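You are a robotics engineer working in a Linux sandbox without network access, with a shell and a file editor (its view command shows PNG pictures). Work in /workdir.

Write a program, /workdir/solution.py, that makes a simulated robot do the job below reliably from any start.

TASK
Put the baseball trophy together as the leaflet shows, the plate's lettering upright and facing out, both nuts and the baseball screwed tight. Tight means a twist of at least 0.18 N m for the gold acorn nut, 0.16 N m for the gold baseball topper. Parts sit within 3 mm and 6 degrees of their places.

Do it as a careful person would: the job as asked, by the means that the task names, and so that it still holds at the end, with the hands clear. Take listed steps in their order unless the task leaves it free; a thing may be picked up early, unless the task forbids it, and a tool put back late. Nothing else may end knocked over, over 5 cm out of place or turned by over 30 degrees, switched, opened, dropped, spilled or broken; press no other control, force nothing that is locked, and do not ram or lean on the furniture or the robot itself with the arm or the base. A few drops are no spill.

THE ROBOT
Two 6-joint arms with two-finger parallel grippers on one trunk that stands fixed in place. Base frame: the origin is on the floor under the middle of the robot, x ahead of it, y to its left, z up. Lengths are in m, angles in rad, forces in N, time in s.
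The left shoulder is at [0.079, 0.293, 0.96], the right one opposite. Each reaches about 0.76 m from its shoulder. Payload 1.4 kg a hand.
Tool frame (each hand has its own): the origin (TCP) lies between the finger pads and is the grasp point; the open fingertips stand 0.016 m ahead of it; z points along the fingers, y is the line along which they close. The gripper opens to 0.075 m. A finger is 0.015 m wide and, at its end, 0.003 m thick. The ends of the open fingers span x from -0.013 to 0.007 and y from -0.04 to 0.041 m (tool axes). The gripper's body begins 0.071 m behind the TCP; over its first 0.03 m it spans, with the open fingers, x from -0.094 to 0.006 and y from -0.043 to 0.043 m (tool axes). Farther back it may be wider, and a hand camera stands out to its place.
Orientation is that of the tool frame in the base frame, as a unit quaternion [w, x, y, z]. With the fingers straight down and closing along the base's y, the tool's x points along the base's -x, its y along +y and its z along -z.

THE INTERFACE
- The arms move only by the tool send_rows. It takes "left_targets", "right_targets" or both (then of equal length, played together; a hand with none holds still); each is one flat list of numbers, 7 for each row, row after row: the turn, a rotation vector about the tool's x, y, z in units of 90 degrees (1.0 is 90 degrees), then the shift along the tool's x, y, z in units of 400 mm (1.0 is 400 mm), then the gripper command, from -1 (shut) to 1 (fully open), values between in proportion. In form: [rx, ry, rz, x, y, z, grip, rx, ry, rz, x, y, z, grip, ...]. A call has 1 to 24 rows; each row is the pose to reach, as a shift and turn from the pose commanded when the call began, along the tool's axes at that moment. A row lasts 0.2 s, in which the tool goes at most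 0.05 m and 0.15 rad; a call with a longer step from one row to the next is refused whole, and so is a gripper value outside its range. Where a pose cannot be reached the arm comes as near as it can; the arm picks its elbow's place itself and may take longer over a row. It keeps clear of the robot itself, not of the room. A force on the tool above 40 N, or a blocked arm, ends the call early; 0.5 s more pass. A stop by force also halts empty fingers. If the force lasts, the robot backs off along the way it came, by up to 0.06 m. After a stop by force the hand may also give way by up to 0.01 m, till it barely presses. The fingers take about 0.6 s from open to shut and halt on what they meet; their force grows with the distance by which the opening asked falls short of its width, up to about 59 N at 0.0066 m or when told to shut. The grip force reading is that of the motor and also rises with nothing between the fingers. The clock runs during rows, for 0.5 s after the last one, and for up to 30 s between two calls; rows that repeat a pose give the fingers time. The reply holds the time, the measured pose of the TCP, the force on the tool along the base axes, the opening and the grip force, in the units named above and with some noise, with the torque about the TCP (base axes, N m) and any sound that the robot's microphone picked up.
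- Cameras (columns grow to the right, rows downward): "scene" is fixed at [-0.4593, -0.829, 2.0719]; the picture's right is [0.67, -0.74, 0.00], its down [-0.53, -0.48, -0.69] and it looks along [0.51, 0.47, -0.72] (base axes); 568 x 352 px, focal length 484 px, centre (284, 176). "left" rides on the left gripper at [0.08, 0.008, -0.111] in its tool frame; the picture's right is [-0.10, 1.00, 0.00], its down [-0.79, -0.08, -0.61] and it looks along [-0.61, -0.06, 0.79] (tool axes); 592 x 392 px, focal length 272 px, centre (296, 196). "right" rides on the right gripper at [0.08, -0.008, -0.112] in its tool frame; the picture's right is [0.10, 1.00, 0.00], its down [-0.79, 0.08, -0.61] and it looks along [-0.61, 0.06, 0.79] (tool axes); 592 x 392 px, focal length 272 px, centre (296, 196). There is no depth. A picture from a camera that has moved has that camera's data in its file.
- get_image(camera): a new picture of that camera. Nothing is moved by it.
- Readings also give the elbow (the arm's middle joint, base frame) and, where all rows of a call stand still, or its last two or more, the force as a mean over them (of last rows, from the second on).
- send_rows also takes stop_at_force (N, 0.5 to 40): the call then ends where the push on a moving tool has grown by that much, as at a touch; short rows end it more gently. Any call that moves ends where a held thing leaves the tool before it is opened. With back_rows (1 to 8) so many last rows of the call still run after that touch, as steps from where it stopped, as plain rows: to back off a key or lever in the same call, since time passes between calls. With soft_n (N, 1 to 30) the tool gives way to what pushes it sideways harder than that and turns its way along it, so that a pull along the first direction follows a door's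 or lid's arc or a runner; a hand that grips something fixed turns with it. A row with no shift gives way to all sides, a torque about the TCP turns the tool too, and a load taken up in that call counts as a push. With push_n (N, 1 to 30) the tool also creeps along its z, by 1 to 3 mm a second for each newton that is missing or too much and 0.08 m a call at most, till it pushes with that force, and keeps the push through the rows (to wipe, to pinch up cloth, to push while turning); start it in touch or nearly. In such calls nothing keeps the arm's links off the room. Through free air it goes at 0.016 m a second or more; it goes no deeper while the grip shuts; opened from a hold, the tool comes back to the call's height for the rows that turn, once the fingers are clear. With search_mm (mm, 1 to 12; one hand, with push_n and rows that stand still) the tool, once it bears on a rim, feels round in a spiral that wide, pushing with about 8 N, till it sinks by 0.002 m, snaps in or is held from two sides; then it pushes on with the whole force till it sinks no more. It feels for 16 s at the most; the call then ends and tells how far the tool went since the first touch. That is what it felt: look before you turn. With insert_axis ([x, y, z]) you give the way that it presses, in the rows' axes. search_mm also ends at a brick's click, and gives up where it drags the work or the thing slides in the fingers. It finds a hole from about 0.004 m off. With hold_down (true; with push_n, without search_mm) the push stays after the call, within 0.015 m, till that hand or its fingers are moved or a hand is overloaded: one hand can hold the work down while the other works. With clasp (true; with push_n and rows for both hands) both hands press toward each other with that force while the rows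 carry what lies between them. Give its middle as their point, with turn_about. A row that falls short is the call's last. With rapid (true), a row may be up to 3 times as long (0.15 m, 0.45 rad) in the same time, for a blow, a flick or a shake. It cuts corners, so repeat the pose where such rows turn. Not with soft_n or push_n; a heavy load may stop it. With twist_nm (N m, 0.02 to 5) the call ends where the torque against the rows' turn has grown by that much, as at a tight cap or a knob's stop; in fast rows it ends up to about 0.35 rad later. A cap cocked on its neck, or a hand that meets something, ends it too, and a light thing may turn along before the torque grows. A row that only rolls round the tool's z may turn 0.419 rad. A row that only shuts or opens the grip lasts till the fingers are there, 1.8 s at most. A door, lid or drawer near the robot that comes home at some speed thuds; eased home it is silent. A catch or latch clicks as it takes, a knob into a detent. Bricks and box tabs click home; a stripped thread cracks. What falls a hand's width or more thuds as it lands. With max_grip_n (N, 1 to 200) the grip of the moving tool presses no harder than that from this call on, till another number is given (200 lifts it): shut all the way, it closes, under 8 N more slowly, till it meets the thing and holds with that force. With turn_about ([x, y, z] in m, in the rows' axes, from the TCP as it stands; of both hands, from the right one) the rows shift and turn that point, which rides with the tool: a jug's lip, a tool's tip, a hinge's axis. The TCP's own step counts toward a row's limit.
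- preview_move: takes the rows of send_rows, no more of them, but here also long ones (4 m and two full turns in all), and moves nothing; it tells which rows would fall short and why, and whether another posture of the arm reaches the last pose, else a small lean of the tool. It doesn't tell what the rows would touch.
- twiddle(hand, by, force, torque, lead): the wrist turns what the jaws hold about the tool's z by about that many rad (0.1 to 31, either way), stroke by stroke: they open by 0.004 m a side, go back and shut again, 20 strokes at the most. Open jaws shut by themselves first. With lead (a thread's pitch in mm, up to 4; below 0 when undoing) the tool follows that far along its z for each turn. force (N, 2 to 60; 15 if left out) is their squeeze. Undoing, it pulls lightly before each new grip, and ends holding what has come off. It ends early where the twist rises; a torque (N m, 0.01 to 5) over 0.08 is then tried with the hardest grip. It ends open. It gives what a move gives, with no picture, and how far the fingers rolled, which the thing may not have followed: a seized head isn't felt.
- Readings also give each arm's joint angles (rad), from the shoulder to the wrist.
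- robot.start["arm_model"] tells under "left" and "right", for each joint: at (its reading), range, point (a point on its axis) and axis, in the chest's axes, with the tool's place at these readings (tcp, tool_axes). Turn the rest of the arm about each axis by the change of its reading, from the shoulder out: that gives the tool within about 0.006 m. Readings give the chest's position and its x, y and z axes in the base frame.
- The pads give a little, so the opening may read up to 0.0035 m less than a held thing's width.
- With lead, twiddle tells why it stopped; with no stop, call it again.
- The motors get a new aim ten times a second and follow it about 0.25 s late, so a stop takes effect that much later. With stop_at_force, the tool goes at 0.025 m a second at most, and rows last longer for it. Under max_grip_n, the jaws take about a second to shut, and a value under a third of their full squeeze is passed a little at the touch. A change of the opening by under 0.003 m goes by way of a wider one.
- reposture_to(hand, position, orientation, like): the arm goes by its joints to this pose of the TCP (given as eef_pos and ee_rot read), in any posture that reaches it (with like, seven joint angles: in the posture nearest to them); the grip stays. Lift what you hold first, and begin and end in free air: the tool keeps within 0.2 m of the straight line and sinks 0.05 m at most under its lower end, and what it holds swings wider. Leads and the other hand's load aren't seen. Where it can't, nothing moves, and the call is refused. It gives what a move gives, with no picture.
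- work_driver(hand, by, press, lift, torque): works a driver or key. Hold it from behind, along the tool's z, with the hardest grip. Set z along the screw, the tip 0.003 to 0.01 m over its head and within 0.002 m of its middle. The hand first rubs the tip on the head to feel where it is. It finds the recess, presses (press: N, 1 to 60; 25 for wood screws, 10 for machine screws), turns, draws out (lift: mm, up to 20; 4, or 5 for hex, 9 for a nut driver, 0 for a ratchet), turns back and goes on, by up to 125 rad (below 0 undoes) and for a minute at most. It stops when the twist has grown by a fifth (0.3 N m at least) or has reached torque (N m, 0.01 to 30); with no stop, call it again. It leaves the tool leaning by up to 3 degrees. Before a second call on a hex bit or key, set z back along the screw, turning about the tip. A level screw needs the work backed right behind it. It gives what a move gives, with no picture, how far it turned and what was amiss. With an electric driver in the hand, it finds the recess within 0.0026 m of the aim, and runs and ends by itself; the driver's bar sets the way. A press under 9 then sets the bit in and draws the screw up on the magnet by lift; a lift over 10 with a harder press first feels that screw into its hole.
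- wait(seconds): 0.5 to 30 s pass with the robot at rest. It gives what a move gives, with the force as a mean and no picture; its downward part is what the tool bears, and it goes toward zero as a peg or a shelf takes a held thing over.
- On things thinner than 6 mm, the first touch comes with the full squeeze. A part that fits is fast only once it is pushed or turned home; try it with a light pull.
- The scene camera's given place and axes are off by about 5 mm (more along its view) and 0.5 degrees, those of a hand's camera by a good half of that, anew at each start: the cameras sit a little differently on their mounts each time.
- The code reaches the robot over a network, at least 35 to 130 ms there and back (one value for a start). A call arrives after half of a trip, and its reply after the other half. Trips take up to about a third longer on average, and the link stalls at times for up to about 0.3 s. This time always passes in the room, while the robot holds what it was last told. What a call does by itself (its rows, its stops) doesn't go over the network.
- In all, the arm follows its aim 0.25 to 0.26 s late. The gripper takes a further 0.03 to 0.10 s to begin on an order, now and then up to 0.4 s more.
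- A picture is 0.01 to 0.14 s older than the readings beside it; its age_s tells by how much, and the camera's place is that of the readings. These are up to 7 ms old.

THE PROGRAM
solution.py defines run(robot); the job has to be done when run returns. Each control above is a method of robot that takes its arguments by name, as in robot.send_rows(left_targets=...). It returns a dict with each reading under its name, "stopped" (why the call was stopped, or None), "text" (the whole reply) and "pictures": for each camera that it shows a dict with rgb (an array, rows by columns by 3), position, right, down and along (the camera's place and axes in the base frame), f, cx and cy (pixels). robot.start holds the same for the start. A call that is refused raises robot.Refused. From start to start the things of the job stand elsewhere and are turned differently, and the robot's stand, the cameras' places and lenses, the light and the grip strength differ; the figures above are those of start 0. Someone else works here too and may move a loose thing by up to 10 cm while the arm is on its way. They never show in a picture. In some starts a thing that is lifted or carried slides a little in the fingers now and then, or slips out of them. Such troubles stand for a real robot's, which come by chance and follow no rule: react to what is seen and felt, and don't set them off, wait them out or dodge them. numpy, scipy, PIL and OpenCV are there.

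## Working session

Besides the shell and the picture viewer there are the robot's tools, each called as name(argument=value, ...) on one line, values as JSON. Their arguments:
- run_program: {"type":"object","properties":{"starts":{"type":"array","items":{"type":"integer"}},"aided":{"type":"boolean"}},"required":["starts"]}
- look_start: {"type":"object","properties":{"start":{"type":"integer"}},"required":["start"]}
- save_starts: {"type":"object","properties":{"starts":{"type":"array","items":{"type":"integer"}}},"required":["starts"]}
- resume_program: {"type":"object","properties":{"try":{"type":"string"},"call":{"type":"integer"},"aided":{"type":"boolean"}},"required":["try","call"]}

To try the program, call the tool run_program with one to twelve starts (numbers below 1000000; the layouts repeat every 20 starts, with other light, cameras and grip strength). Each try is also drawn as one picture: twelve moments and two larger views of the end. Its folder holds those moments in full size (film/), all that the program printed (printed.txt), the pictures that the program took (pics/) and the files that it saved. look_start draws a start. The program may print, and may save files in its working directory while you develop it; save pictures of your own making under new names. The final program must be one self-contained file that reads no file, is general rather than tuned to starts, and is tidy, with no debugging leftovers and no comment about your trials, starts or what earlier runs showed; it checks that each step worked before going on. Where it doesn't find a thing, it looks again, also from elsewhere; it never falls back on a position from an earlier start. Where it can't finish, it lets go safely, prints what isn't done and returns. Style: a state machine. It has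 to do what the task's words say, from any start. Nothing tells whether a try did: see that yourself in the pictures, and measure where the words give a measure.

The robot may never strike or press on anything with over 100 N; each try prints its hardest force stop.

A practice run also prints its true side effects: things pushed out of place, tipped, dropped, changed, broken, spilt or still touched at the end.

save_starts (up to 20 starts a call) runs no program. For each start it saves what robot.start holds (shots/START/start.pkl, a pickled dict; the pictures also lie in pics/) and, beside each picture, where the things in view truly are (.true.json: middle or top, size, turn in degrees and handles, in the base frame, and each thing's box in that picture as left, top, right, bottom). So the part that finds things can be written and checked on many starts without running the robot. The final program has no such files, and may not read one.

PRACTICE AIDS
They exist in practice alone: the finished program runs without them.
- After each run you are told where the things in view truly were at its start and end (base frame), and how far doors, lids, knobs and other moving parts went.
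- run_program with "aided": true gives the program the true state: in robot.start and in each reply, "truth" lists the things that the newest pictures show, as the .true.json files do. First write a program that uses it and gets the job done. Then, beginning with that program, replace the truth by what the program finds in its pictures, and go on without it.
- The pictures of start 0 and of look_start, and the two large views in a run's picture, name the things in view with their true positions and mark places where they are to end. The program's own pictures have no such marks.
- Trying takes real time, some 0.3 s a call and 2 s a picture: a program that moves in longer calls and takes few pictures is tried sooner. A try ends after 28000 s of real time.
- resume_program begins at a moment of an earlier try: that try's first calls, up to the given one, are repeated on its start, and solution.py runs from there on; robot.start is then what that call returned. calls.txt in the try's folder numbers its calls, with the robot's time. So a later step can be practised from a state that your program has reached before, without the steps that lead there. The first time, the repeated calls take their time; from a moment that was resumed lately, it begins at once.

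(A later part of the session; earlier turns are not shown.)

```bash
cd /workdir; cat src/a_*.py src/b_*.py src/c_*.py
```

```text
"""Puts the baseball trophy together.

A Kalman filter fits the outlines of the parts to the pictures of the hand
cameras.  It tracks where the parts are, how a part sits in the fingers and how
far the arms truly are from their readings.  A state machine (class Job) draws
the base near enough to be worked on from straight above, and then mounts the
parts in the leaflet's order.  Shapes are given in mm, all else in m and rad.
"""
import itertools
from collections import Counter, namedtuple
from contextlib import suppress

import cv2
import numpy as np
from scipy.spatial import ConvexHull, cKDTree
from scipy.spatial.transform import Rotation

MM = 0.001
DEG = np.pi / 180
TOP = 0.72  # height given to the table top; the filter shifts the arms to suit


class Trouble(Exception):
    """A step did not work as planned."""


class Resisted(Trouble):
    """A turn was stopped by the torque against it."""


# ---------------------------------------------------------------- geometry

def rot(vector):
    return cv2.Rodrigues(np.asarray(vector, float))[0]


def rotvec(matrix):
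    return Rotation.from_matrix(matrix[:3, :3]).as_rotvec()


def frame(place=(0, 0, 0), axes=None):
    pose = np.eye(4)
    pose[:3, 3] = place
    if axes is not None:
        pose[:3, :3] = axes
    return pose


def spin(angle):
    return frame(axes=rot([0, 0, angle]))


def inv(pose):
    return frame(-pose[:3, 3] @ pose[:3, :3], pose[:3, :3].T)


def apply(pose, points):
    return np.asarray(points) @ pose[:3, :3].T + pose[:3, 3]


def nudged(pose, change):
    """The pose shifted and turned about its own origin, in its parent's axes."""
    return frame(pose[:3, 3] + change[:3], rot(change[3:]) @ pose[:3, :3])


def between(a, b):
    """The change that nudges pose a to pose b."""
    return np.r_[b[:3, 3] - a[:3, 3], rotvec(b[:3, :3] @ a[:3, :3].T)]


def raised(pose, height):
    return frame((0, 0, height)) @ pose


def heading(pose):
    return np.arctan2(pose[1, 0], pose[0, 0])


def lean(pose):
    return np.arccos(np.clip(pose[2, 2], -1, 1))


def wrap(angle):
    return (angle + np.pi) % (2 * np.pi) - np.pi


def norm(vector):
    return np.linalg.norm(vector, axis=-1)


def twist_of(axes, origin):
    """Maps a shift and a turn about origin, in these axes, to a world twist."""
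    return np.block([[axes, np.cross(origin, axes.T).T], [np.zeros((3, 3)), axes]])


def pointing(yaw, tilt=0.0, roll=0.0):
    """A tool that points down, leans by tilt toward yaw and is rolled."""
    return frame(axes=rot([0, 0, yaw]) @ rot([0, -tilt, 0]) @ rot([0, 0, roll]) @ np.diag([-1.0, 1, -1]))


class Chain:
    """The kinematics of one arm as its motors read them."""

    JOINTS = [0, 1, 3, 4, 5, 6]

    def __init__(self, start, side):
        model = start['arm_model'][side]
        chest = frame(start['chest position'], np.array(start['chest axes']).T)
        self.at, self.range, points, axes = (
            np.array(model[key])[self.JOINTS] for key in ('at', 'range', 'point', 'axis'))
        self.points = apply(chest, points)
        self.axes = axes / norm(axes)[:, None] @ chest[:3, :3].T
        self.home = frame(apply(chest, model['tcp']),
                          Rotation.from_matrix(chest[:3, :3] @ np.array(model['tool_axes']).T).as_matrix())
        self.shoulder = self.points[0, :2]
        wrist = self.points[5] + self.axes[5] * ((self.points[4] - self.points[5]) @ self.axes[5])
        self.wrist = apply(inv(self.home), wrist)
        self.bearing = np.arctan2(-self.axes[1, 0], self.axes[1, 1])
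        flat = [self.in_plane(p - self.points[0], self.bearing) for p in (*self.points[1:4], wrist)]
        self.root, self.links = flat[0], np.diff(flat)
        self.wrist_at = self.wrist_angles(self.home, self.bearing)
        fingers = self.home[:3, 2]
        self.senses = np.sign([self.axes[0, 2], 1, 1, 1,
                               self.axes[1] @ np.cross(self.axes[4], fingers), self.axes[5] @ fingers])

    @staticmethod
    def in_plane(vector, bearing):
        return complex(vector[0] * np.cos(bearing) + vector[1] * np.sin(bearing), vector[2])

    @staticmethod
    def wrist_angles(pose, bearing):
        axes = rot([0, 0, -bearing]) @ pose[:3, :3]
        x, y, z = axes[:, 2]
        return np.array([np.arctan2(-x, -z), np.arccos(np.clip(-y, -1, 1)), np.arctan2(axes[1, 0], axes[1, 1])])

    def forward(self, q, twists=None):
        pose = np.eye(4)
        for i, (axis, point) in enumerate(zip(self.axes, self.points)):
            if twists is not None:
                along = pose[:3, :3] @ axis
                twists[:, i] = np.r_[np.cross(apply(pose, point), along), along]
            turn = rot(axis * (q[i] - self.at[i]))
            pose = pose @ frame(point - turn @ point, turn)
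        return pose @ self.home

    def twists(self, q):
        twists = np.zeros((6, 6))
        self.forward(q, twists)
        return twists

    def inverse(self, pose):
        """The joint angles for a pose, elbow up, or None where it is too far."""
        wrist = apply(pose, self.wrist) - self.points[0]
        bearing = np.arctan2(wrist[1], wrist[0])
        pitch, swing, roll = wrap(self.wrist_angles(pose, bearing) - self.wrist_at)
        upper, fore, last = self.links
        span = self.in_plane(wrist, bearing) - last * np.exp(-1j * pitch) - self.root
        cosine = (abs(upper) ** 2 + abs(span) ** 2 - abs(fore) ** 2) / (2 * abs(upper) * abs(span))
        if abs(cosine) >= 1:
            return None
        elbow = span / abs(span) * abs(upper) * np.exp(1j * np.arccos(cosine))
        first, second = -np.angle(elbow / upper), -np.angle((span - elbow) / fore)
        q = self.at + self.senses * [bearing - self.bearing, first, second - first, pitch - second, swing, roll]
        middle = self.range.mean(1)
        return middle + wrap(q - middle)

    def margin(self, q):
        """How far the joints are from their stops, in rad."""
        return -1.0 if q is None else min((q - self.range[:, 0]).min(), (self.range[:, 1] - q).min())
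from a_geometry import *
# ------------------------------------------------------------------ shapes

TABLE, GOLD, RED, STONE, DARK, WOOD, STEEL, FINGER = range(8)


class Piece:
    """A convex piece of one colour; traced tells if its outline is measured."""

    def __init__(self, corners, colour, traced=True, coarse=None):
        self.corners, self.colour, self.traced = np.array(corners, float) * MM, colour, traced
        hull = ConvexHull(self.corners if coarse is None else np.array(coarse) * MM)
        self.planes = np.unique(np.round(hull.equations, 6), axis=0)
        self.middle = (self.corners.min(0) + self.corners.max(0)) / 2
        self.radius = norm(self.corners - self.middle).max()
        self.faces = hull.points[hull.simplices]

    def skin(self):
        """Points spread over the surface."""
        steps = int(self.radius / 0.0025) + 2
        weights = [(a, b, steps - a - b) for a in range(steps + 1) for b in range(steps + 1 - a)]
        points = (np.array(weights) / steps @ self.faces).reshape(-1, 3)
        return points[np.unique(np.round(points / 0.005), axis=0, return_index=True)[1]]


def box(xs, ys, zs, colour, traced=True):
    return Piece(list(itertools.product(xs, ys, zs)), colour, traced)


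def lathe(profile, colour, at=(0, 0), traced=True):
    def corners(count):
        return [(at[0] + r * np.cos(a), at[1] + r * np.sin(a), z)
                for r, z in profile for a in np.arange(count) * 2 * np.pi / count]
    return Piece(corners(48), colour, traced, corners(16))


def both(half):
    return -half, half


def finger(side):
    tip = [(x, y, 14.5) for x in (6.1, -4.7) for y in (0, 2.7)]
    knee = [(6.1, 0, -10.2), (6.1, 7.1, -10.2), (-28.1, 0, -10.2), (-28.1, 2.7, -10.2)]
    root = [(x, y, -54) for x in (7, -72) for y in (0, 25)]
    palm = [(x, y, z) for x in (7, -95) for y in (0, 25) for z in (-48, -64)]
    return [Piece([(x, side * y, z) for x, y, z in corners], FINGER, traced)
            for corners, traced in ((tip + knee, True), (knee + root, False), (palm, False))]


SHAPES = {
    'base': [box(both(95), both(42), (0, 24), STONE), box(both(41), (-38.3, -22.3), (24, 34), DARK)]
    + [lathe([(3, 24), (3, 149.5), (2, 150.5)], STEEL, (x, 9.5)) for x in both(62)],
    'block': [box(both(45), both(22), (0, 12.7), WOOD)],
    'plate': [box(both(35), both(1.5), (39.5, 40), GOLD), box((-35, -34.5), both(1.5), (0, 40), GOLD),
              box((34.5, 35), both(1.5), (0, 40), GOLD), box(both(34.5), both(1.5), (0, 39.5), DARK, traced=False)],
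    'ring': [lathe([(21, 0), (21, 7.5), (16.5, 15.6)], GOLD)],
    'column': [lathe([(14.8, 0), (14.8, 85)], RED)],
    'slab': [box(both(85), both(26), (0, 12), STONE), lathe([(3, 12), (3, 26)], STEEL, traced=False)],
    'nut': [lathe([(13.2, 0), (13.2, 16), (9, 21)], GOLD), lathe([(9, 21), (9.5, 26), (0.5, 40.5)], GOLD)],
    'topper': [lathe([(19.6, 0), (19.6, 9.6), (7.4, 24)], GOLD), lathe([(7.4, 24), (7.4, 36)], GOLD, traced=False),
               lathe([(27 * np.sin(a), 59.7 - 27 * np.cos(a)) for a in np.linspace(0.2, 3.05, 15)], GOLD)],
    'left finger': finger(1),
    'right finger': finger(-1),
    'palm': [box((-95, 7), both(45), (-88, -62), FINGER, False), box((-95, -14), both(30), (-200, -88), FINGER, False)],
    'camera': [box((70, 108), both(24), (-140, -102), FINGER, False), box((0, 75), both(14), (-128, -115), FINGER, False)],
    'wrist': [box((-100, 0), both(30), both(30), FINGER, False)],
}
ROUND = ('ring', 'column', 'nut', 'topper')
THREADS = {'nut': 6 * MM, 'topper': 4 * MM}  # how far each runs down its thread, by a millimetre a turn
COUNTS = {'base': 1, 'block': 1, 'slab': 1, 'column': 2, 'topper': 1, 'ring': 2, 'nut': 2}

# Where each kind is held: the place on it, how far ahead of the TCP, and its width there.
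Hold = namedtuple('Hold', 'place depth width')
HOLDS = {
    'base': Hold((0, -30.3, 29.5), 11, 16),
    'plate': Hold((0, 0, 29), 9, 3),
    'ring': Hold((0, 0, 5.5), 11.5, 42),
    'column': Hold((0, 0, 58), 3, 30),
    'slab': Hold((0, 0, 17.5), 11, 6),
    'nut': Hold((0, 0, 9.5), 10, 26),
    'topper': Hold((0, 0, 59.7), 0, 54),
}


class Thing:
    """Something with a shape and a pose in its parent (None, an arm or a thing)."""

    def __init__(self, kind, pose=None, parent=None):
        self.kind, self.pieces, self.local, self.parent = kind, SHAPES[kind], pose, parent
        self.slot, self.doubted = None, False

    def pose(self):
        return self.local if self.parent is None else self.parent.pose() @ self.local

    def place(self):
        return self.pose()[:3, 3]

    def change(self, delta):
        self.local = nudged(self.local, delta)

    def twists(self, size):
        """How the world pose moves with each state of the filter."""
        twists = np.zeros((6, size)) if self.parent is None else self.parent.twists(size)
        if self.slot is not None:
            axes = np.eye(3) if self.parent is None else self.parent.pose()[:3, :3]
            own = twist_of(axes, self.place())
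            if self.kind in ROUND:
                own[:, 3:] -= np.outer(own[:, 3:] @ self.local[:3, 2], self.local[:3, 2])
            twists[:, self.slot] = own
        return twists
from b_shapes import *
# ---------------------------------------------------------------- pictures

# Hues as log(red / green) and log(blue / green), less those of the table.
HUES = np.array([[0, 0], [0.42, -1.1], [1.7, 0.1], [0.17, 0.1], [0.17, 0.1], [0.3, -0.17]] + [[0.17, 0.1]] * 3)
TINTS = np.exp(np.insert(HUES, 1, 0, axis=1))
TINTS /= norm(TINTS)[:, None]

# How well a kind of thing in a pose covers a patch of colour, and if enough of it is in plain view.
Match = namedtuple('Match', 'score plain kind pose yaw')


def ramp(value, low, high):
    return np.clip((value - low) / (high - low), 0, 1)


def rows_of(table, chosen):
    return {key: column[chosen] for key, column in table.items()}


class View:
    """One picture, with a map for each colour and the pose of its camera."""

    def __init__(self, picture):
        self.pose, self.focal = np.eye(4), picture['f']
        self.centre = np.array([picture['cx'], picture['cy']]) - 0.5
        image = picture['rgb'].astype(np.float32)
        self.size = np.array(image.shape[1::-1])
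        logs = np.log(cv2.GaussianBlur(image, (0, 0), 0.8) + 6)
        a, b, light = logs[..., 0] - logs[..., 1], logs[..., 2] - logs[..., 1], logs[..., 1]
        table = (a + b < -0.12) & (a < 0) & (b > -0.45) & (light > 3.7)
        if table.sum() < 500:
            raise Trouble('the camera does not see the table')
        for _ in range(3):
            a0, b0 = np.median(a[table]), np.median(b[table])
            table = (np.hypot(a - a0, b - b0) < 0.06) & (light > 3.7)
        self.image = (image / np.exp([a0, 0, b0])).astype(np.float32)
        a, b, light = a - a0, b - b0, np.exp(light - np.median(light[table]))
        red = ramp(a, 0.55, 0.8) * ramp(b, -0.55, -0.35)
        gold = ramp(-b, 0.25, 0.5) * (1 - red)
        wood = ramp(a, 0.15, 0.25) * ramp(-b, 0, 0.08) * (1 - gold) * (1 - red)
        green = (1 - ramp(0.85 * a + 0.5 * b, 0.06, 0.13)) * (1 - gold) * ramp(light, 0.15, 0.3)
        grey = np.clip(1 - red - gold - wood - green, 0, 1)
        dark = (1 - ramp(light, 0.45, 0.65)) * (1 - red) * (1 - gold)
        self.maps = np.stack([green, gold, red, grey * ramp(light, 0.25, 0.45), dark, wood, grey, dark])
        # What may lie just inside and just outside the outline of a piece of each colour.
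        self.inner, lit = self.maps.copy(), ramp(light, 0.15, 0.3)
        self.inner[RED] = np.maximum(red, ramp(a, 0.2, 0.35) * ramp(b, -0.25, -0.12))
        self.inner[[STONE, STEEL]] *= 1 - ramp(a, 0.33, 0.43)
        self.beside = np.stack([1 - green, (1 - gold) * lit, (1 - self.inner[RED]) * lit, green,
                                1 - dark, green, green, 1 - dark])

    def project(self, points):
        seen = apply(inv(self.pose), points)
        depth = seen[..., 2]
        return self.focal * seen[..., :2] / np.maximum(depth, 1e-3)[..., None] + self.centre, depth

    def rays(self, pixels):
        return np.c_[(pixels - self.centre) / self.focal, np.ones(len(pixels))] @ self.pose[:3, :3].T

    def ground(self, pixel, height):
        ray = self.rays(np.array([pixel]))[0]
        return self.pose[:3, 3] + ray * (height - self.pose[2, 3]) / min(ray[2], -1e-3)

    def within(self, pixels, border=3):
        return ((pixels > border) & (pixels < self.size - 1 - border)).all(-1)

    def read(self, maps, colour, pixels):
        x, y = np.moveaxis(np.clip(np.rint(pixels), 0, self.size - 1).astype(int), -1, 0)
        return maps[colour, y, x]

    def cast(self, things, pixels):
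        """The depth, the number and the colour of the piece that each pixel shows."""
        rays = self.rays(pixels)
        depth, number, colour = np.full(len(rays), np.inf), np.full(len(rays), -1), np.full(len(rays), TABLE)
        lengths = (rays * rays).sum(1)
        for i, thing in enumerate(things):
            back = inv(thing.pose())
            eye, local = apply(back, self.pose[:3, 3]), rays @ back[:3, :3].T
            for j, piece in enumerate(thing.pieces):
                way = piece.middle - eye
                near = np.flatnonzero(way @ way - (local @ way) ** 2 / lengths < piece.radius ** 2)
                slope = local[near] @ piece.planes[:, :3].T + 1e-12
                steps = -(piece.planes[:, :3] @ eye + piece.planes[:, 3]) / slope
                enter = np.where(slope < 0, steps, -np.inf).max(1)
                hit = (enter < np.where(slope > 0, steps, np.inf).min(1)) & (enter > 0) & (enter < depth[near])
                depth[near[hit]], number[near[hit]], colour[near[hit]] = enter[hit], 10 * i + j, piece.colour
        return depth, number, colour

    def contour(self, piece, pose):
        """Points along a piece's outline: pixels, normals, depths and places on the piece."""
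        pixels, depth = self.project(apply(pose, piece.corners))
        if depth.min() < 0.03:
            return np.zeros((0, 8))
        a = cv2.convexHull(pixels.astype(np.float32), returnPoints=False)[:, 0]
        b = np.roll(a, -1)
        sides = pixels[b] - pixels[a]
        lengths = norm(sides) + 1e-9
        ends = np.r_[0, np.cumsum(lengths)]
        spacing = min(3, ends[-1] / 24)
        along = np.arange(spacing / 2, ends[-1], spacing)
        k = np.searchsorted(ends, along) - 1
        a, b, share = a[k], b[k], ((along - ends[k]) / lengths[k])[:, None]
        pixels = pixels[a] + share * sides[k]
        share = share * depth[a, None] / (share * depth[a, None] + (1 - share) * depth[b, None])
        places = np.c_[depth, piece.corners]
        return np.c_[pixels, sides[k, ::-1] * [1, -1] / lengths[k, None], places[a] + share * (places[b] - places[a])]

    def outline(self, things):
        """The stretches of outline that should show against another colour."""
        found = [np.zeros((0, 10))]
        for i, thing in enumerate(things):
            pose = thing.pose()
            for j, piece in enumerate(thing.pieces):
                if piece.traced:
                    points = self.contour(piece, pose)
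                    found.append(np.c_[points, np.tile([10 * i + j, piece.colour], (len(points), 1))])
        found = np.vstack(found)
        found = found[self.within(found[:, :2])]
        edges = dict(pixel=found[:, :2], normal=found[:, 2:4], point=found[:, 5:8], number=found[:, -2].astype(int),
                     thing=found[:, -2].astype(int) // 10, colour=found[:, -1].astype(int))
        u, n, inside = edges['pixel'], edges['normal'], edges['colour']
        t = n[:, ::-1] * [-1, 1]
        probes = np.vstack([u - 0.7 * n, u - 2 * n + t, u + n, u + 2.5 * n + t, u + 2.5 * n - t])
        depth, number, colour = (column.reshape(5, -1) for column in self.cast(things, probes))
        clear = (number[0] == found[:, -2]) & (colour[1] == inside) & (depth[3] > found[:, 4] - 0.01)
        clear &= (colour[2] != inside) & (colour[2] == colour[3]) & (colour[3] == colour[4]) & (colour[2] < FINGER)
        clear &= (colour[2] == TABLE) | ~np.isin(inside, (STONE, STEEL, WOOD))
        # Nothing can be told against the floor or in deep shadow.
        clear &= self.read(self.inner, inside, u + 4 * n) + self.read(self.beside, inside, u + 4 * n) > 0.5
        return rows_of(edges, clear & (colour[2] != DARK))

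    def agreement(self, edges, pixels, inward=1.5, outward=2.5):
        """How well an outline, with its points at these pixels, parts its colour from another."""
        n, colour = edges['normal'], edges['colour']
        return (self.read(self.inner, colour, pixels - inward * n) * self.read(self.beside, colour, pixels + outward * n)).mean(-1)

    def best_shift(self, edges, reach, step=1):
        """The shift in pixels at which an outline agrees most with the picture."""
        edges = rows_of(edges, slice(None, None, len(edges['pixel']) // 150 + 1))
        grid = np.arange(-int(reach / step), int(reach / step) + 1) * step
        shifts = np.stack(np.meshgrid(grid, grid), -1).reshape(-1, 1, 2)
        score = self.agreement(edges, edges['pixel'] + shifts)
        best = (score - 0.03 * norm(shifts[:, 0]) / reach).argmax()
        return shifts[best, 0], score[best]

    def measure(self, edges, reach, shift=0):
        """Finds each edge point along its normal, to a fraction of a pixel."""
        steps = np.arange(-reach - 3, reach + 3.01, 0.5)
        u, n, colour = edges['pixel'] + shift, edges['normal'], edges['colour']
        if not len(u):
            return dict(edges, found=u)
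        lines = u[:, None] + steps[:, None] * n[:, None]
        t = (n[:, ::-1] * [-1, 1])[:, None]
        profile = sum(cv2.remap(self.image, (lines + k * t).astype(np.float32), None, cv2.INTER_LINEAR,
                                borderMode=cv2.BORDER_REPLICATE) for k in (-1, 0, 1)) / 3
        inner, outer = (self.read(maps, colour[:, None], lines) for maps in (self.inner, self.beside))
        likely = np.maximum(inner[:, :-12], inner[:, 2:-10]) * np.maximum(outer[:, 12:], outer[:, 10:-2])
        # The edge is where the background's share rises most, however the piece is shaded.
        tint, behind = TINTS[colour], np.where(np.isin(colour, (GOLD, RED))[:, None], TINTS[STONE], TINTS[TABLE])
        mix = behind - (behind * tint).sum(1)[:, None] * tint
        mix[np.isin(colour, (DARK, FINGER))] = 1
        signal = (profile * (mix / norm(mix)[:, None])[:, None]).sum(2)
        slope = np.lib.stride_tricks.sliding_window_view(signal, 9, axis=1) @ [-.3, -.7, -1, -.7, 0, .7, 1, .7, .3]
        slope, rows = slope[:, 2:-2], np.arange(len(u))
        k = (slope * (likely + 0.05))[:, 1:-1].argmax(1) + 1
        for _ in range(2):
            k = k + (slope[rows, k + 1] > slope[rows, k]) - (slope[rows, k - 1] > slope[rows, k]) * 1
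            k = np.clip(k, 1, slope.shape[1] - 2)
        before, peak, after = slope[rows, k - 1], slope[rows, k], slope[rows, k + 1]
        offset = steps[6 + k] + 0.25 * (after - before) / np.maximum(2 * peak - before - after, 1e-6)
        good = (peak >= np.maximum(before, after)) & (likely[rows, k] > 0.4) & (peak > 6)
        return rows_of(dict(edges, found=u + offset[:, None] * n), good)

    def mask(self, pieces, pose, mask=None):
        mask = np.zeros(self.size[::-1], np.uint8) if mask is None else mask
        for piece in pieces:
            pixels, depth = self.project(apply(pose, piece.corners[apply(inv(self.pose) @ pose, piece.corners)[:, 2] > 0.005]))
            if len(depth) > 2:
                cv2.fillConvexPoly(mask, cv2.convexHull(np.rint(pixels * 8).astype(np.int32)), 1, shift=3)
        return mask

    def cover(self, things):
        """The pixels that these things take up, with a small border."""
        mask = np.zeros(self.size[::-1], np.uint8)
        for thing in things:
            self.mask(thing.pieces, thing.pose(), mask)
        return cv2.dilate(mask, np.ones((5, 5))) > 0

    def blobs(self, colour, free, known):
        """The patches of one colour that lie on the table and are not accounted for."""
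        patches = ((self.maps[STEEL if colour == STONE else colour] > 0.5) & free).astype(np.uint8)
        patches = cv2.morphologyEx(patches, cv2.MORPH_CLOSE, np.ones((3, 3)))
        patches = cv2.morphologyEx(patches, cv2.MORPH_OPEN, np.ones((7, 7) if colour == STONE else (3, 3)))
        count, labels, stats, _ = cv2.connectedComponentsWithStats(patches)
        for label in np.flatnonzero(stats[1:, cv2.CC_STAT_AREA] > 50) + 1:
            blob = (labels == label).astype(np.uint8)
            rim = (cv2.dilate(blob, np.ones((11, 11))) > cv2.dilate(blob, np.ones((5, 5)))) & ~known
            if rim.any() and self.maps[TABLE][rim].mean() > 0.55:
                yield blob

    def match(self, blob, free, kind, rest):
        """The pose in which a kind of thing, resting so, covers a blob best."""
        pieces = [piece for piece in SHAPES[kind] if piece.colour != STEEL]
        height = TOP + apply(rest, pieces[0].middle)[2]
        free = free.astype(np.uint8)

        def middle(mask):
            moments = cv2.moments(mask, True)
            return self.ground(np.array([moments['m10'], moments['m01']]) / max(moments['m00'], 1), height)

        def attempt(yaw):
            pose = frame((*target[:2], TOP)) @ spin(yaw) @ rest
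            for _ in range(2):
                pose = frame(np.clip(target - middle(self.mask(pieces, pose) & free), -0.05, 0.05)) @ pose
            whole = self.mask(pieces, pose)
            shared, shown = cv2.countNonZero(whole & blob), cv2.countNonZero(whole & free)
            plain = shown > 0.6 * whole.sum() and self.within(self.project(apply(pose, pieces[0].corners))[0], -3).all()
            return Match(shared / (shown + cv2.countNonZero(blob) - shared), plain, kind, pose, yaw)

        target = middle(blob)
        if not (0.15 < target[0] < 1 and abs(target[1]) < 0.9 and norm(target - self.pose[:3, 3]) < 0.8):
            return Match(0, False, kind, None, 0)
        if kind in ROUND and abs(rest[2, 2]) > 0.99:
            return attempt(0)
        best = max(map(attempt, np.arange(0, 360, 20) * DEG), key=lambda one: one.score)
        for step in np.array([10, 5, 2.5]) * DEG:
            best = max([best, attempt(best.yaw - step), attempt(best.yaw + step)], key=lambda one: one.score)
        return best

    def share(self, colour, piece, pose):
        """How much of a piece's place in the picture has a colour."""
        inside = self.mask([piece], pose) > 0
        return self.maps[colour][inside].mean() if inside.any() else 0.0

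    def presence(self, thing, things):
        """How much of what should show of a thing has its colour."""
        pixels = np.argwhere(self.mask(thing.pieces, thing.pose()))[:, ::-1]
        pixels = pixels[::len(pixels) // 400 + 1]
        _, number, colour = self.cast(things, pixels)
        own = (number // 10 == things.index(thing)) & (colour == thing.pieces[0].colour)
        return self.read(self.inner, colour[own], pixels[own]).mean() if own.sum() > 30 else 0.0
```

```bash
cd /workdir; cat src/d_*.py src/e_*.py src/f_*.py
```

```text
from c_view import *
# --------------------------------------------------------------- the filter

SLACK = np.array([3.2, 0.8, 0.3, 0.3, 1.0, 0.8]) * MM  # play between motor and link
WOBBLE = np.array([1 * MM] * 3 + [0.2 * DEG] * 3)  # what the arm model leaves over
STANDING = np.array([0.03, 0.03, 0.1 * MM, 0.05 * DEG, 0.05 * DEG, 0.3])


class ArmModel:
    """Where a hand and its camera truly are, given the motors' angles."""

    DOUBT = np.r_[[0.04] * 6, [0.012] * 3, [0.015] * 3, WOBBLE, [0.003] * 3, [0.005] * 3, [0.3] * 8]

    def __init__(self, start, side):
        self.side, self.chain = side, Chain(start, side)
        self.q, self.sense, self.gap = self.chain.at.copy(), np.zeros(6), start[side + '_finger_gap']
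        self.given_mount = inv(self.chain.home) @ self.camera_as_read(start['pictures'][side])
        self.mount, self.stand = self.given_mount, frame(self.chain.points[0])
        self.offsets, self.wobble, self.blur = np.zeros(6), np.zeros(6), np.zeros(8)
        self.q_seen, self.slot = self.q, None

    @staticmethod
    def camera_as_read(picture):
        axes = np.c_[picture['right'], picture['down'], picture['along']]
        return frame(picture['position'], Rotation.from_matrix(axes).as_matrix())

    def pose(self, q=None):
        link = self.q - SLACK * self.sense if q is None else q
        return nudged(self.stand @ frame(-self.chain.points[0]) @ self.chain.forward(link + self.offsets), self.wobble)

    def solve(self, pose):
        """The joint angles that truly bring the tool to a pose, or None."""
        q = self.chain.inverse(frame(self.chain.points[0]) @ inv(self.stand) @ nudged(pose, -self.wobble))
        return None if q is None else q - self.offsets

    def change(self, delta):
        self.offsets = self.offsets + delta[:6]
        self.stand = nudged(self.stand, delta[6:12])
        self.wobble = self.wobble + delta[12:18]
        self.mount = nudged(self.mount, delta[18:24])
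        self.blur = self.blur + delta[24:]

    def twists(self, size, camera=False):
        twists, pose = np.zeros((6, size)), self.pose()
        own = [self.chain.twists(self.q + self.offsets), twist_of(np.eye(3), self.stand[:3, 3]),
               twist_of(np.eye(3), pose[:3, 3]), camera * twist_of(pose[:3, :3], (pose @ self.mount)[:3, 3])]
        twists[:, self.slot[:24]] = np.hstack(own)
        return twists

    def hand(self):
        return [Thing('left finger', frame((0, self.gap / 2, 0)), self),
                Thing('right finger', frame((0, -self.gap / 2, 0)), self), Thing('palm', np.eye(4), self)]


class World:
    """A Kalman filter over the errors of the arms and the poses of the things."""

    def __init__(self, arms):
        self.arms, self.things, self.members, self.cov = arms, [], [], np.zeros((0, 0))
        for arm in arms:
            self.enrol(arm, arm.DOUBT)

    def enrol(self, member, doubt):
        member.slot = len(self.cov) + np.arange(len(doubt))
        self.cov = np.pad(self.cov, (0, len(doubt)))
        self.members.append(member)
        self.loosen(member.slot, doubt)

    def loosen(self, slot, doubt):
        self.cov[slot, slot] += np.square(doubt)

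    def jostle(self, thing, shift, turn, sag=0.0):
        """Allows for a held thing having shifted and turned between the fingers, and slid down by sag."""
        askew = turn / 6 if thing.kind in ('plate', 'base') else turn
        lever = np.linalg.inv(twist_of(np.eye(3), thing.local[:3, 3])) * [shift, shift / 3, shift, askew, turn, askew]
        lever = np.c_[lever, np.r_[thing.parent.pose()[2, :3] * sag, 0, 0, 0]]
        self.cov[np.ix_(thing.slot, thing.slot)] += lever @ lever.T

    def put(self, thing, pose, parent, doubt):
        """Starts a thing afresh at a pose in the world, carried by parent."""
        thing.parent, thing.doubted = parent, False
        thing.local = pose if parent is None else inv(parent.pose()) @ pose
        if thing.slot is None:
            self.enrol(thing, np.zeros(6))
        if thing not in self.things:
            self.things.append(thing)
        self.cov[thing.slot] = self.cov[:, thing.slot] = 0
        self.loosen(thing.slot, doubt)

    def age(self, arm):
        """Forgets as much of the arm's wobble as it has moved since its last picture."""
        keep, slot = 0.97 * np.exp(-(norm(arm.q - arm.q_seen) / 0.6) ** 2), arm.slot[12:18]
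        arm.wobble, arm.q_seen = arm.wobble * keep, arm.q
        self.cov[slot] *= keep
        self.cov[:, slot] *= keep
        self.loosen(slot, WOBBLE * np.sqrt(1 - keep ** 2))

    def linearise(self, arm, view, things, edges):
        """How far each edge point moves along its normal with each state."""
        size = len(self.cov)
        camera, jacobian = arm.twists(size, True), np.zeros((len(edges['pixel']), size))
        for i in np.unique(edges['thing']):
            own = edges['thing'] == i
            points, n = apply(things[i].pose(), edges['point'][own]), edges['normal'][own]
            seen = apply(inv(view.pose), points)
            pull = np.c_[n, -(n * seen[:, :2]).sum(1) / seen[:, 2]] * view.focal / seen[:, 2:] @ view.pose[:3, :3].T
            jacobian[own] = np.c_[pull, np.cross(points, pull)] @ (things[i].twists(size) - camera)
        jacobian[np.arange(len(jacobian)), arm.slot[24:][edges['colour']]] = 1
        return jacobian

    def spread(self, arm, view, things, edges):
        jacobian = self.linearise(arm, view, things, edges)
        return np.sqrt(((jacobian @ self.cov) * jacobian).sum(1))

    def solve(self, arm, view, things, edges, moved, scatter):
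        """One robust step of the update; moved sums up the steps so far."""
        jacobian = self.linearise(arm, view, things, edges)
        miss = ((edges['pixel'] - edges['found']) * edges['normal']).sum(1) + arm.blur[edges['colour']]
        # Neighbouring points err alike, so a long outline counts for less per point.
        trust = 1 / (0.4 + np.bincount(edges['number'])[edges['number']] / 100)
        # So do the pictures of a held part, which all show it from one side.
        trust *= np.array([0.3 if thing.parent is arm and thing.kind in ROUND else 1 for thing in things])[edges['thing']]
        step = np.zeros(len(moved))
        for widen in (6, 3, 1.5, 1, 1):
            weight = trust / (1 + ((miss + jacobian @ step) / (scatter * widen)) ** 2) / max(1, scatter) ** 2
            gain = np.eye(len(moved)) + self.cov @ (jacobian.T * weight @ jacobian)
            step = -np.linalg.solve(gain, self.cov @ (jacobian.T @ (weight * miss)) + moved)
        self.shift(step)
        moved += step
        view.pose = arm.pose() @ arm.mount
        edges['miss'] = miss + jacobian @ step
        return gain

    def shift(self, step):
        for member in self.members:
            member.change(step[member.slot])

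    def rough_fit(self, arm, view, things, moved):
        """Brings a camera that is still far off within a few pixels."""
        edges = view.outline(things)
        edges = rows_of(edges, np.array([things[i].parent is not arm for i in edges['thing']], bool))
        if len(edges['pixel']) < 30:
            return False
        reach = min(48, 3 * np.percentile(self.spread(arm, view, things, edges), 20))
        if reach < 7:
            return True
        tries = []
        for roll in np.linspace(-1, 1, 9) * reach / 400:
            turned = (edges['pixel'] - view.centre) @ rot([0, 0, roll])[:2, :2] + view.centre
            shift, score = view.best_shift(dict(edges, pixel=turned), reach, 2 + (reach > 20))
            tries.append((score, turned + shift))
        score, edges['found'] = max(tries, key=lambda one: one[0])
        if score > 0.25:
            self.solve(arm, view, things, edges, moved, 4)
        return score > 0.25

    def fit(self, arm, view, things, fitted, rough=False):
        """Fits the things to a picture; returns the share of each outline that was found."""
        view.pose, moved = arm.pose() @ arm.mount, np.zeros(len(self.cov))
        if rough and not self.rough_fit(arm, view, things, moved):
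            return {}
        for reach in (5, 4, 3, 2, 2):
            edges = view.outline(things)
            shifts, keep = np.zeros_like(edges['pixel']), np.zeros(len(edges['pixel']), bool)
            expected = np.bincount(edges['thing'], minlength=len(things))
            spread = self.spread(arm, view, things, edges)
            for i in np.flatnonzero(expected >= 10):
                own = edges['thing'] == i
                search = np.clip(3 * spread[own].max(), 5, 16) if reach > 3 else 1
                shifts[own], score = view.best_shift(rows_of(edges, own), search)
                keep[own] = score > 0.3 and things[i] in fitted
            edges = view.measure(rows_of(edges, keep), reach, shifts[keep] * (reach > 3))
            if len(edges['pixel']) < 10:
                self.shift(-moved)
                view.pose = arm.pose() @ arm.mount
                return {}
            gain = self.solve(arm, view, things, edges, moved, 1.5 if reach > 3 else 0.6)
        self.cov = np.linalg.solve(gain, self.cov)
        self.cov = (self.cov + self.cov.T) / 2
        view.edges, view.things = edges, things
        found = np.bincount(edges['thing'][abs(edges['miss']) < 1], minlength=len(things))
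        return {thing: found[i] / expected[i] for i, thing in enumerate(things) if expected[i] >= 20 and thing in fitted}
from d_world import *
# ------------------------------------------------------------------- motion

LAG = np.array([5.3, 13, 9, 6.5, 9, 6.5]) * MM + SLACK  # how far friction keeps a joint behind its aim
STIFFNESS = np.array([80, 80, 80, 12, 12, 12])  # N m per rad
OPEN = 0.075


class Arm(ArmModel):
    """Moves one arm to true poses, making up for the friction in its joints."""

    def __init__(self, robot, side):
        super().__init__(robot.start, side)
        self.robot, self.held, self.opening, self.parked = robot, None, OPEN, False
        self.aim, self.goal, self.way, self.trim = self.q, self.q, np.zeros(6), np.zeros(6)
        self.idle = [0.05]  # readings of the torque while the wrist turned freely
        self.shunned = []  # joint angles of grasps that did not work out

    def read(self, reply):
        w, *xyz = reply[self.side + '_ee_rot']
        q = self.chain.inverse(frame(reply[self.side + '_eef_pos'], Rotation.from_quat([*xyz, w]).as_matrix()))
        self.q = np.array(reply[self.side + '_joint angles'])[Chain.JOINTS] if q is None else q
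        self.sense, self.gap = np.tanh((self.aim - self.q) / 0.003), reply[self.side + '_finger_gap']
        return reply

    def picture(self):
        picture = self.robot.get_image(camera=self.side)['pictures'][self.side]
        q = self.chain.inverse(self.camera_as_read(picture) @ inv(self.given_mount))
        self.q = self.q if q is None else q
        return picture

    def send(self, aims, **options):
        """Commands these joint angles, one row each or more where the step is too long."""
        rows, last = [], self.aim
        for aim in aims:
            step = between(self.chain.forward(last), self.chain.forward(aim))
            count = int(max(norm(step[:3]) / 0.04, norm(step[3:]) / 0.145, abs(aim - last).max() / 0.15)) + 1
            rows += list(np.linspace(last, aim, count + 1)[1:])
            last = aim
        for first in range(0, len(rows), 24):
            back, targets = inv(self.chain.forward(self.aim)), []
            for self.aim in rows[first:first + 24]:
                step = back @ self.chain.forward(self.aim)
                targets += [*rotvec(step) / (np.pi / 2), *step[:3, 3] / 0.4, 2 * self.opening / OPEN - 1]
            reply = self.read(self.robot.send_rows(**{self.side + '_targets': list(map(float, targets))}, **options))
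            if reply['stopped'] or any('reach' in key or 'short' in key for key in reply):
                self.resume()
                raise (Resisted if 'torque' in str(reply['stopped']) else Trouble)(f'the {self.side} arm was held up')
        return reply

    def resume(self):
        """Makes the arm's present pose its command, after a call that ended elsewhere."""
        pose = self.chain.forward(self.q)
        *xyz, w = Rotation.from_matrix(pose[:3, :3]).as_quat()
        self.aim = self.q
        self.aim_at_rest()
        self.read(self.robot.reposture_to(hand=self.side, position=pose[:3, 3].tolist(), orientation=[w, *xyz]))

    def angles(self, pose):
        q = self.solve(pose)
        if self.chain.margin(q) < 0.02:
            raise Trouble(f'the {self.side} arm cannot reach that far')
        return q

    def follow(self, path, **options):
        """Leads the links along a path of joint angles."""
        aims, turned = [], self.goal
        for self.goal in path:
            moving = abs(self.goal - turned) > 0.002
            self.way, turned = np.where(moving, np.sign(self.goal - turned), self.way), np.where(moving, self.goal, turned)
            aims.append(self.goal + self.way * LAG + self.trim)
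        return self.send(aims + aims[-1:], **options)

    def line(self, pose, step=0.012):
        """Goes straight to a pose, by step in each row."""
        start = self.pose(self.goal)
        change = between(start, pose)
        count = int(max(norm(change[:3]) / step, norm(change[3:]) / 0.06)) + 1
        return self.follow([self.angles(nudged(start, change * (i + 1) / count)) for i in range(count)])

    def error(self):
        """How far each link is short of its goal."""
        return self.goal - self.q + SLACK * self.sense

    def settle(self, pose, tolerance):
        """Comes exactly to a pose, each joint from the side that it needs to go on downward."""
        self.goal = self.angles(pose)
        ahead = self.angles(raised(pose, -0.015)) - self.goal
        self.way = np.where(abs(ahead) > 0.002, np.sign(ahead), np.where(self.way, self.way, 1))
        for _ in range(3):
            aim = self.goal + self.way * LAG + self.trim
            back = aim - self.way * (2 * LAG + 0.012)
            self.send([back, back, back, (aim + back) / 2, (5 * aim + back) / 6, aim, aim])
            if norm(between(self.pose(), pose)[:3] * [1, 1, 0.5]) < tolerance:
                break
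            self.trim = np.clip(self.trim + 0.6 * self.error(), -0.05, 0.05)

    def brace(self, force):
        """Leads the soft joints by as much as they give when the tool exerts a force."""
        wrench = np.r_[force, np.cross(self.pose()[:3, 3], force)]
        self.trim = wrench @ self.chain.twists(self.q) / STIFFNESS

    def relax(self):
        """Stays where the hand is and stops pushing."""
        self.aim_at_rest()
        self.send([self.q] * 2)

    def aim_at_rest(self):
        self.goal, self.way, self.trim = self.q, np.zeros(6), np.zeros(6)

    def grip(self, opening):
        self.opening = opening
        self.send([self.aim] * 3)

    def feels(self, kind):
        """Tells if the fingers are as far apart as a part of this kind is wide."""
        width = HOLDS[kind].width * MM
        return max(width - 0.0045, width / 3) < self.gap < width + 0.003
from e_arm import *
# -------------------------------------------------------------- free space

SKINS = {kind: np.vstack([piece.skin() for piece in pieces]) for kind, pieces in SHAPES.items()}
CORNERS = {kind: np.vstack([piece.faces.reshape(-1, 3) for piece in pieces]) for kind, pieces in SHAPES.items()}
STAND_FRONT, STAND_TOP = 0.185, 0.92  # the hands keep out of the robot's own stand

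Body = namedtuple('Body', 'kind pose')
Load = namedtuple('Load', 'kind local')


def bodies(arm, q, opening, load=None):
    """Wrist, hand and load at these joint angles."""
    tool = arm.pose(q)
    parts = [('palm', np.eye(4)), ('camera', np.eye(4)), ('wrist', frame(arm.chain.wrist) @ spin(-arm.chain.senses[5] * q[5])),
             ('left finger', frame((0, opening / 2, 0))), ('right finger', frame((0, -opening / 2, 0)))]
    return [Body(kind, tool @ local) for kind, local in parts + ([(load.kind, load.local)] if load else [])]


def skin_of(parts):
    return np.vstack([np.zeros((0, 3))] + [apply(pose, SKINS[kind]) for kind, pose in parts])


class Room:
    """Tells how much room a hand has among the things on the table."""

    def __init__(self, things, points=()):
        self.points = np.vstack([skin_of((thing.kind, thing.pose()) for thing in things), *points])

    def gap(self, parts, most=0.03):
        """The distance from bodies to the nearest thing, up to most."""
        least = most
        for kind, pose in parts:
            for piece in SHAPES[kind]:
                offsets = self.points - apply(pose, piece.middle)
                near = self.points[np.einsum('ij,ij->i', offsets, offsets) < (piece.radius + least) ** 2]
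                if len(near):
                    least = min(least, (apply(inv(pose), near) @ piece.planes[:, :3].T + piece.planes[:, 3]).max(1).min())
        return least

    def clearance(self, parts, touching=False):
        """The gap to things, table and stand; with touching, fingers and load may meet the table."""
        least = self.gap(parts)
        for kind, pose in parts:
            corners = apply(pose, CORNERS[kind])
            least = min(least, np.maximum(corners[:, 0] - STAND_FRONT, corners[:, 2] - STAND_TOP).min() + 0.02)
            if not touching or kind in ('palm', 'camera', 'wrist'):
                least = min(least, corners[:, 2].min() - TOP)
        return least

    def route(self, arm, goal):
        """A path of joint angles on which hand and load touch nothing."""
        def room_at(q):
            opening = arm.gap if arm.held else max(arm.gap, arm.opening)
            return self.clearance(bodies(arm, q, opening, arm.held)) if arm.chain.margin(q) > 0.02 else -1

        def stretch(a, b):
            step = between(arm.pose(a), arm.pose(b))
            return list(np.linspace(a, b, int(max(norm(step[:3]) / 0.025, abs(b - a).max() / 0.1)) + 2)[1:])

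        def free(q, need):
            place = arm.pose(q)[:3, 3]
            return room_at(q) >= min(need, *(room + 8 * need * norm(place - end) for room, end in zip(tight, places)))

        def lifted(q, height):
            pose = raised(arm.pose(q), height)
            inward = np.r_[arm.chain.shoulder - pose[:2, 3], 0]
            for share in np.arange(0, 0.4, 0.03):
                above = arm.solve(frame(inward * share) @ pose)
                if arm.chain.margin(above) > 0.04:
                    return above
            return q

        ends = arm.goal, goal
        places, tight = [arm.pose(q)[:3, 3] for q in ends], [room_at(q) - 0.003 for q in ends]
        chance, levels = np.random.default_rng(0), max(place[2] for place in places) + np.arange(0, 0.2, 0.03)
        detours = [[]] + [[lifted(q, level - place[2]) for q, place in zip(ends, places)] for level in levels]
        swerves = [[a, (a + b) / 2 + chance.normal(0, 0.25, 6), b] for a, b in detours[1:] for _ in range(10)]
        for need, choices in ((0.025, detours), (0.014, detours), (0.02, swerves), (0.006, detours + swerves)):
            for vias in choices:
                stops = [ends[0], *vias, goal]
                legs = [stretch(a, b) for a, b in zip(stops, stops[1:])]
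                if all(free(q, need) for leg in legs for q in leg):
                    return [q for leg in legs for q in leg + leg[-1:]]
        raise Trouble(f'the {arm.side} arm finds no free way')
```

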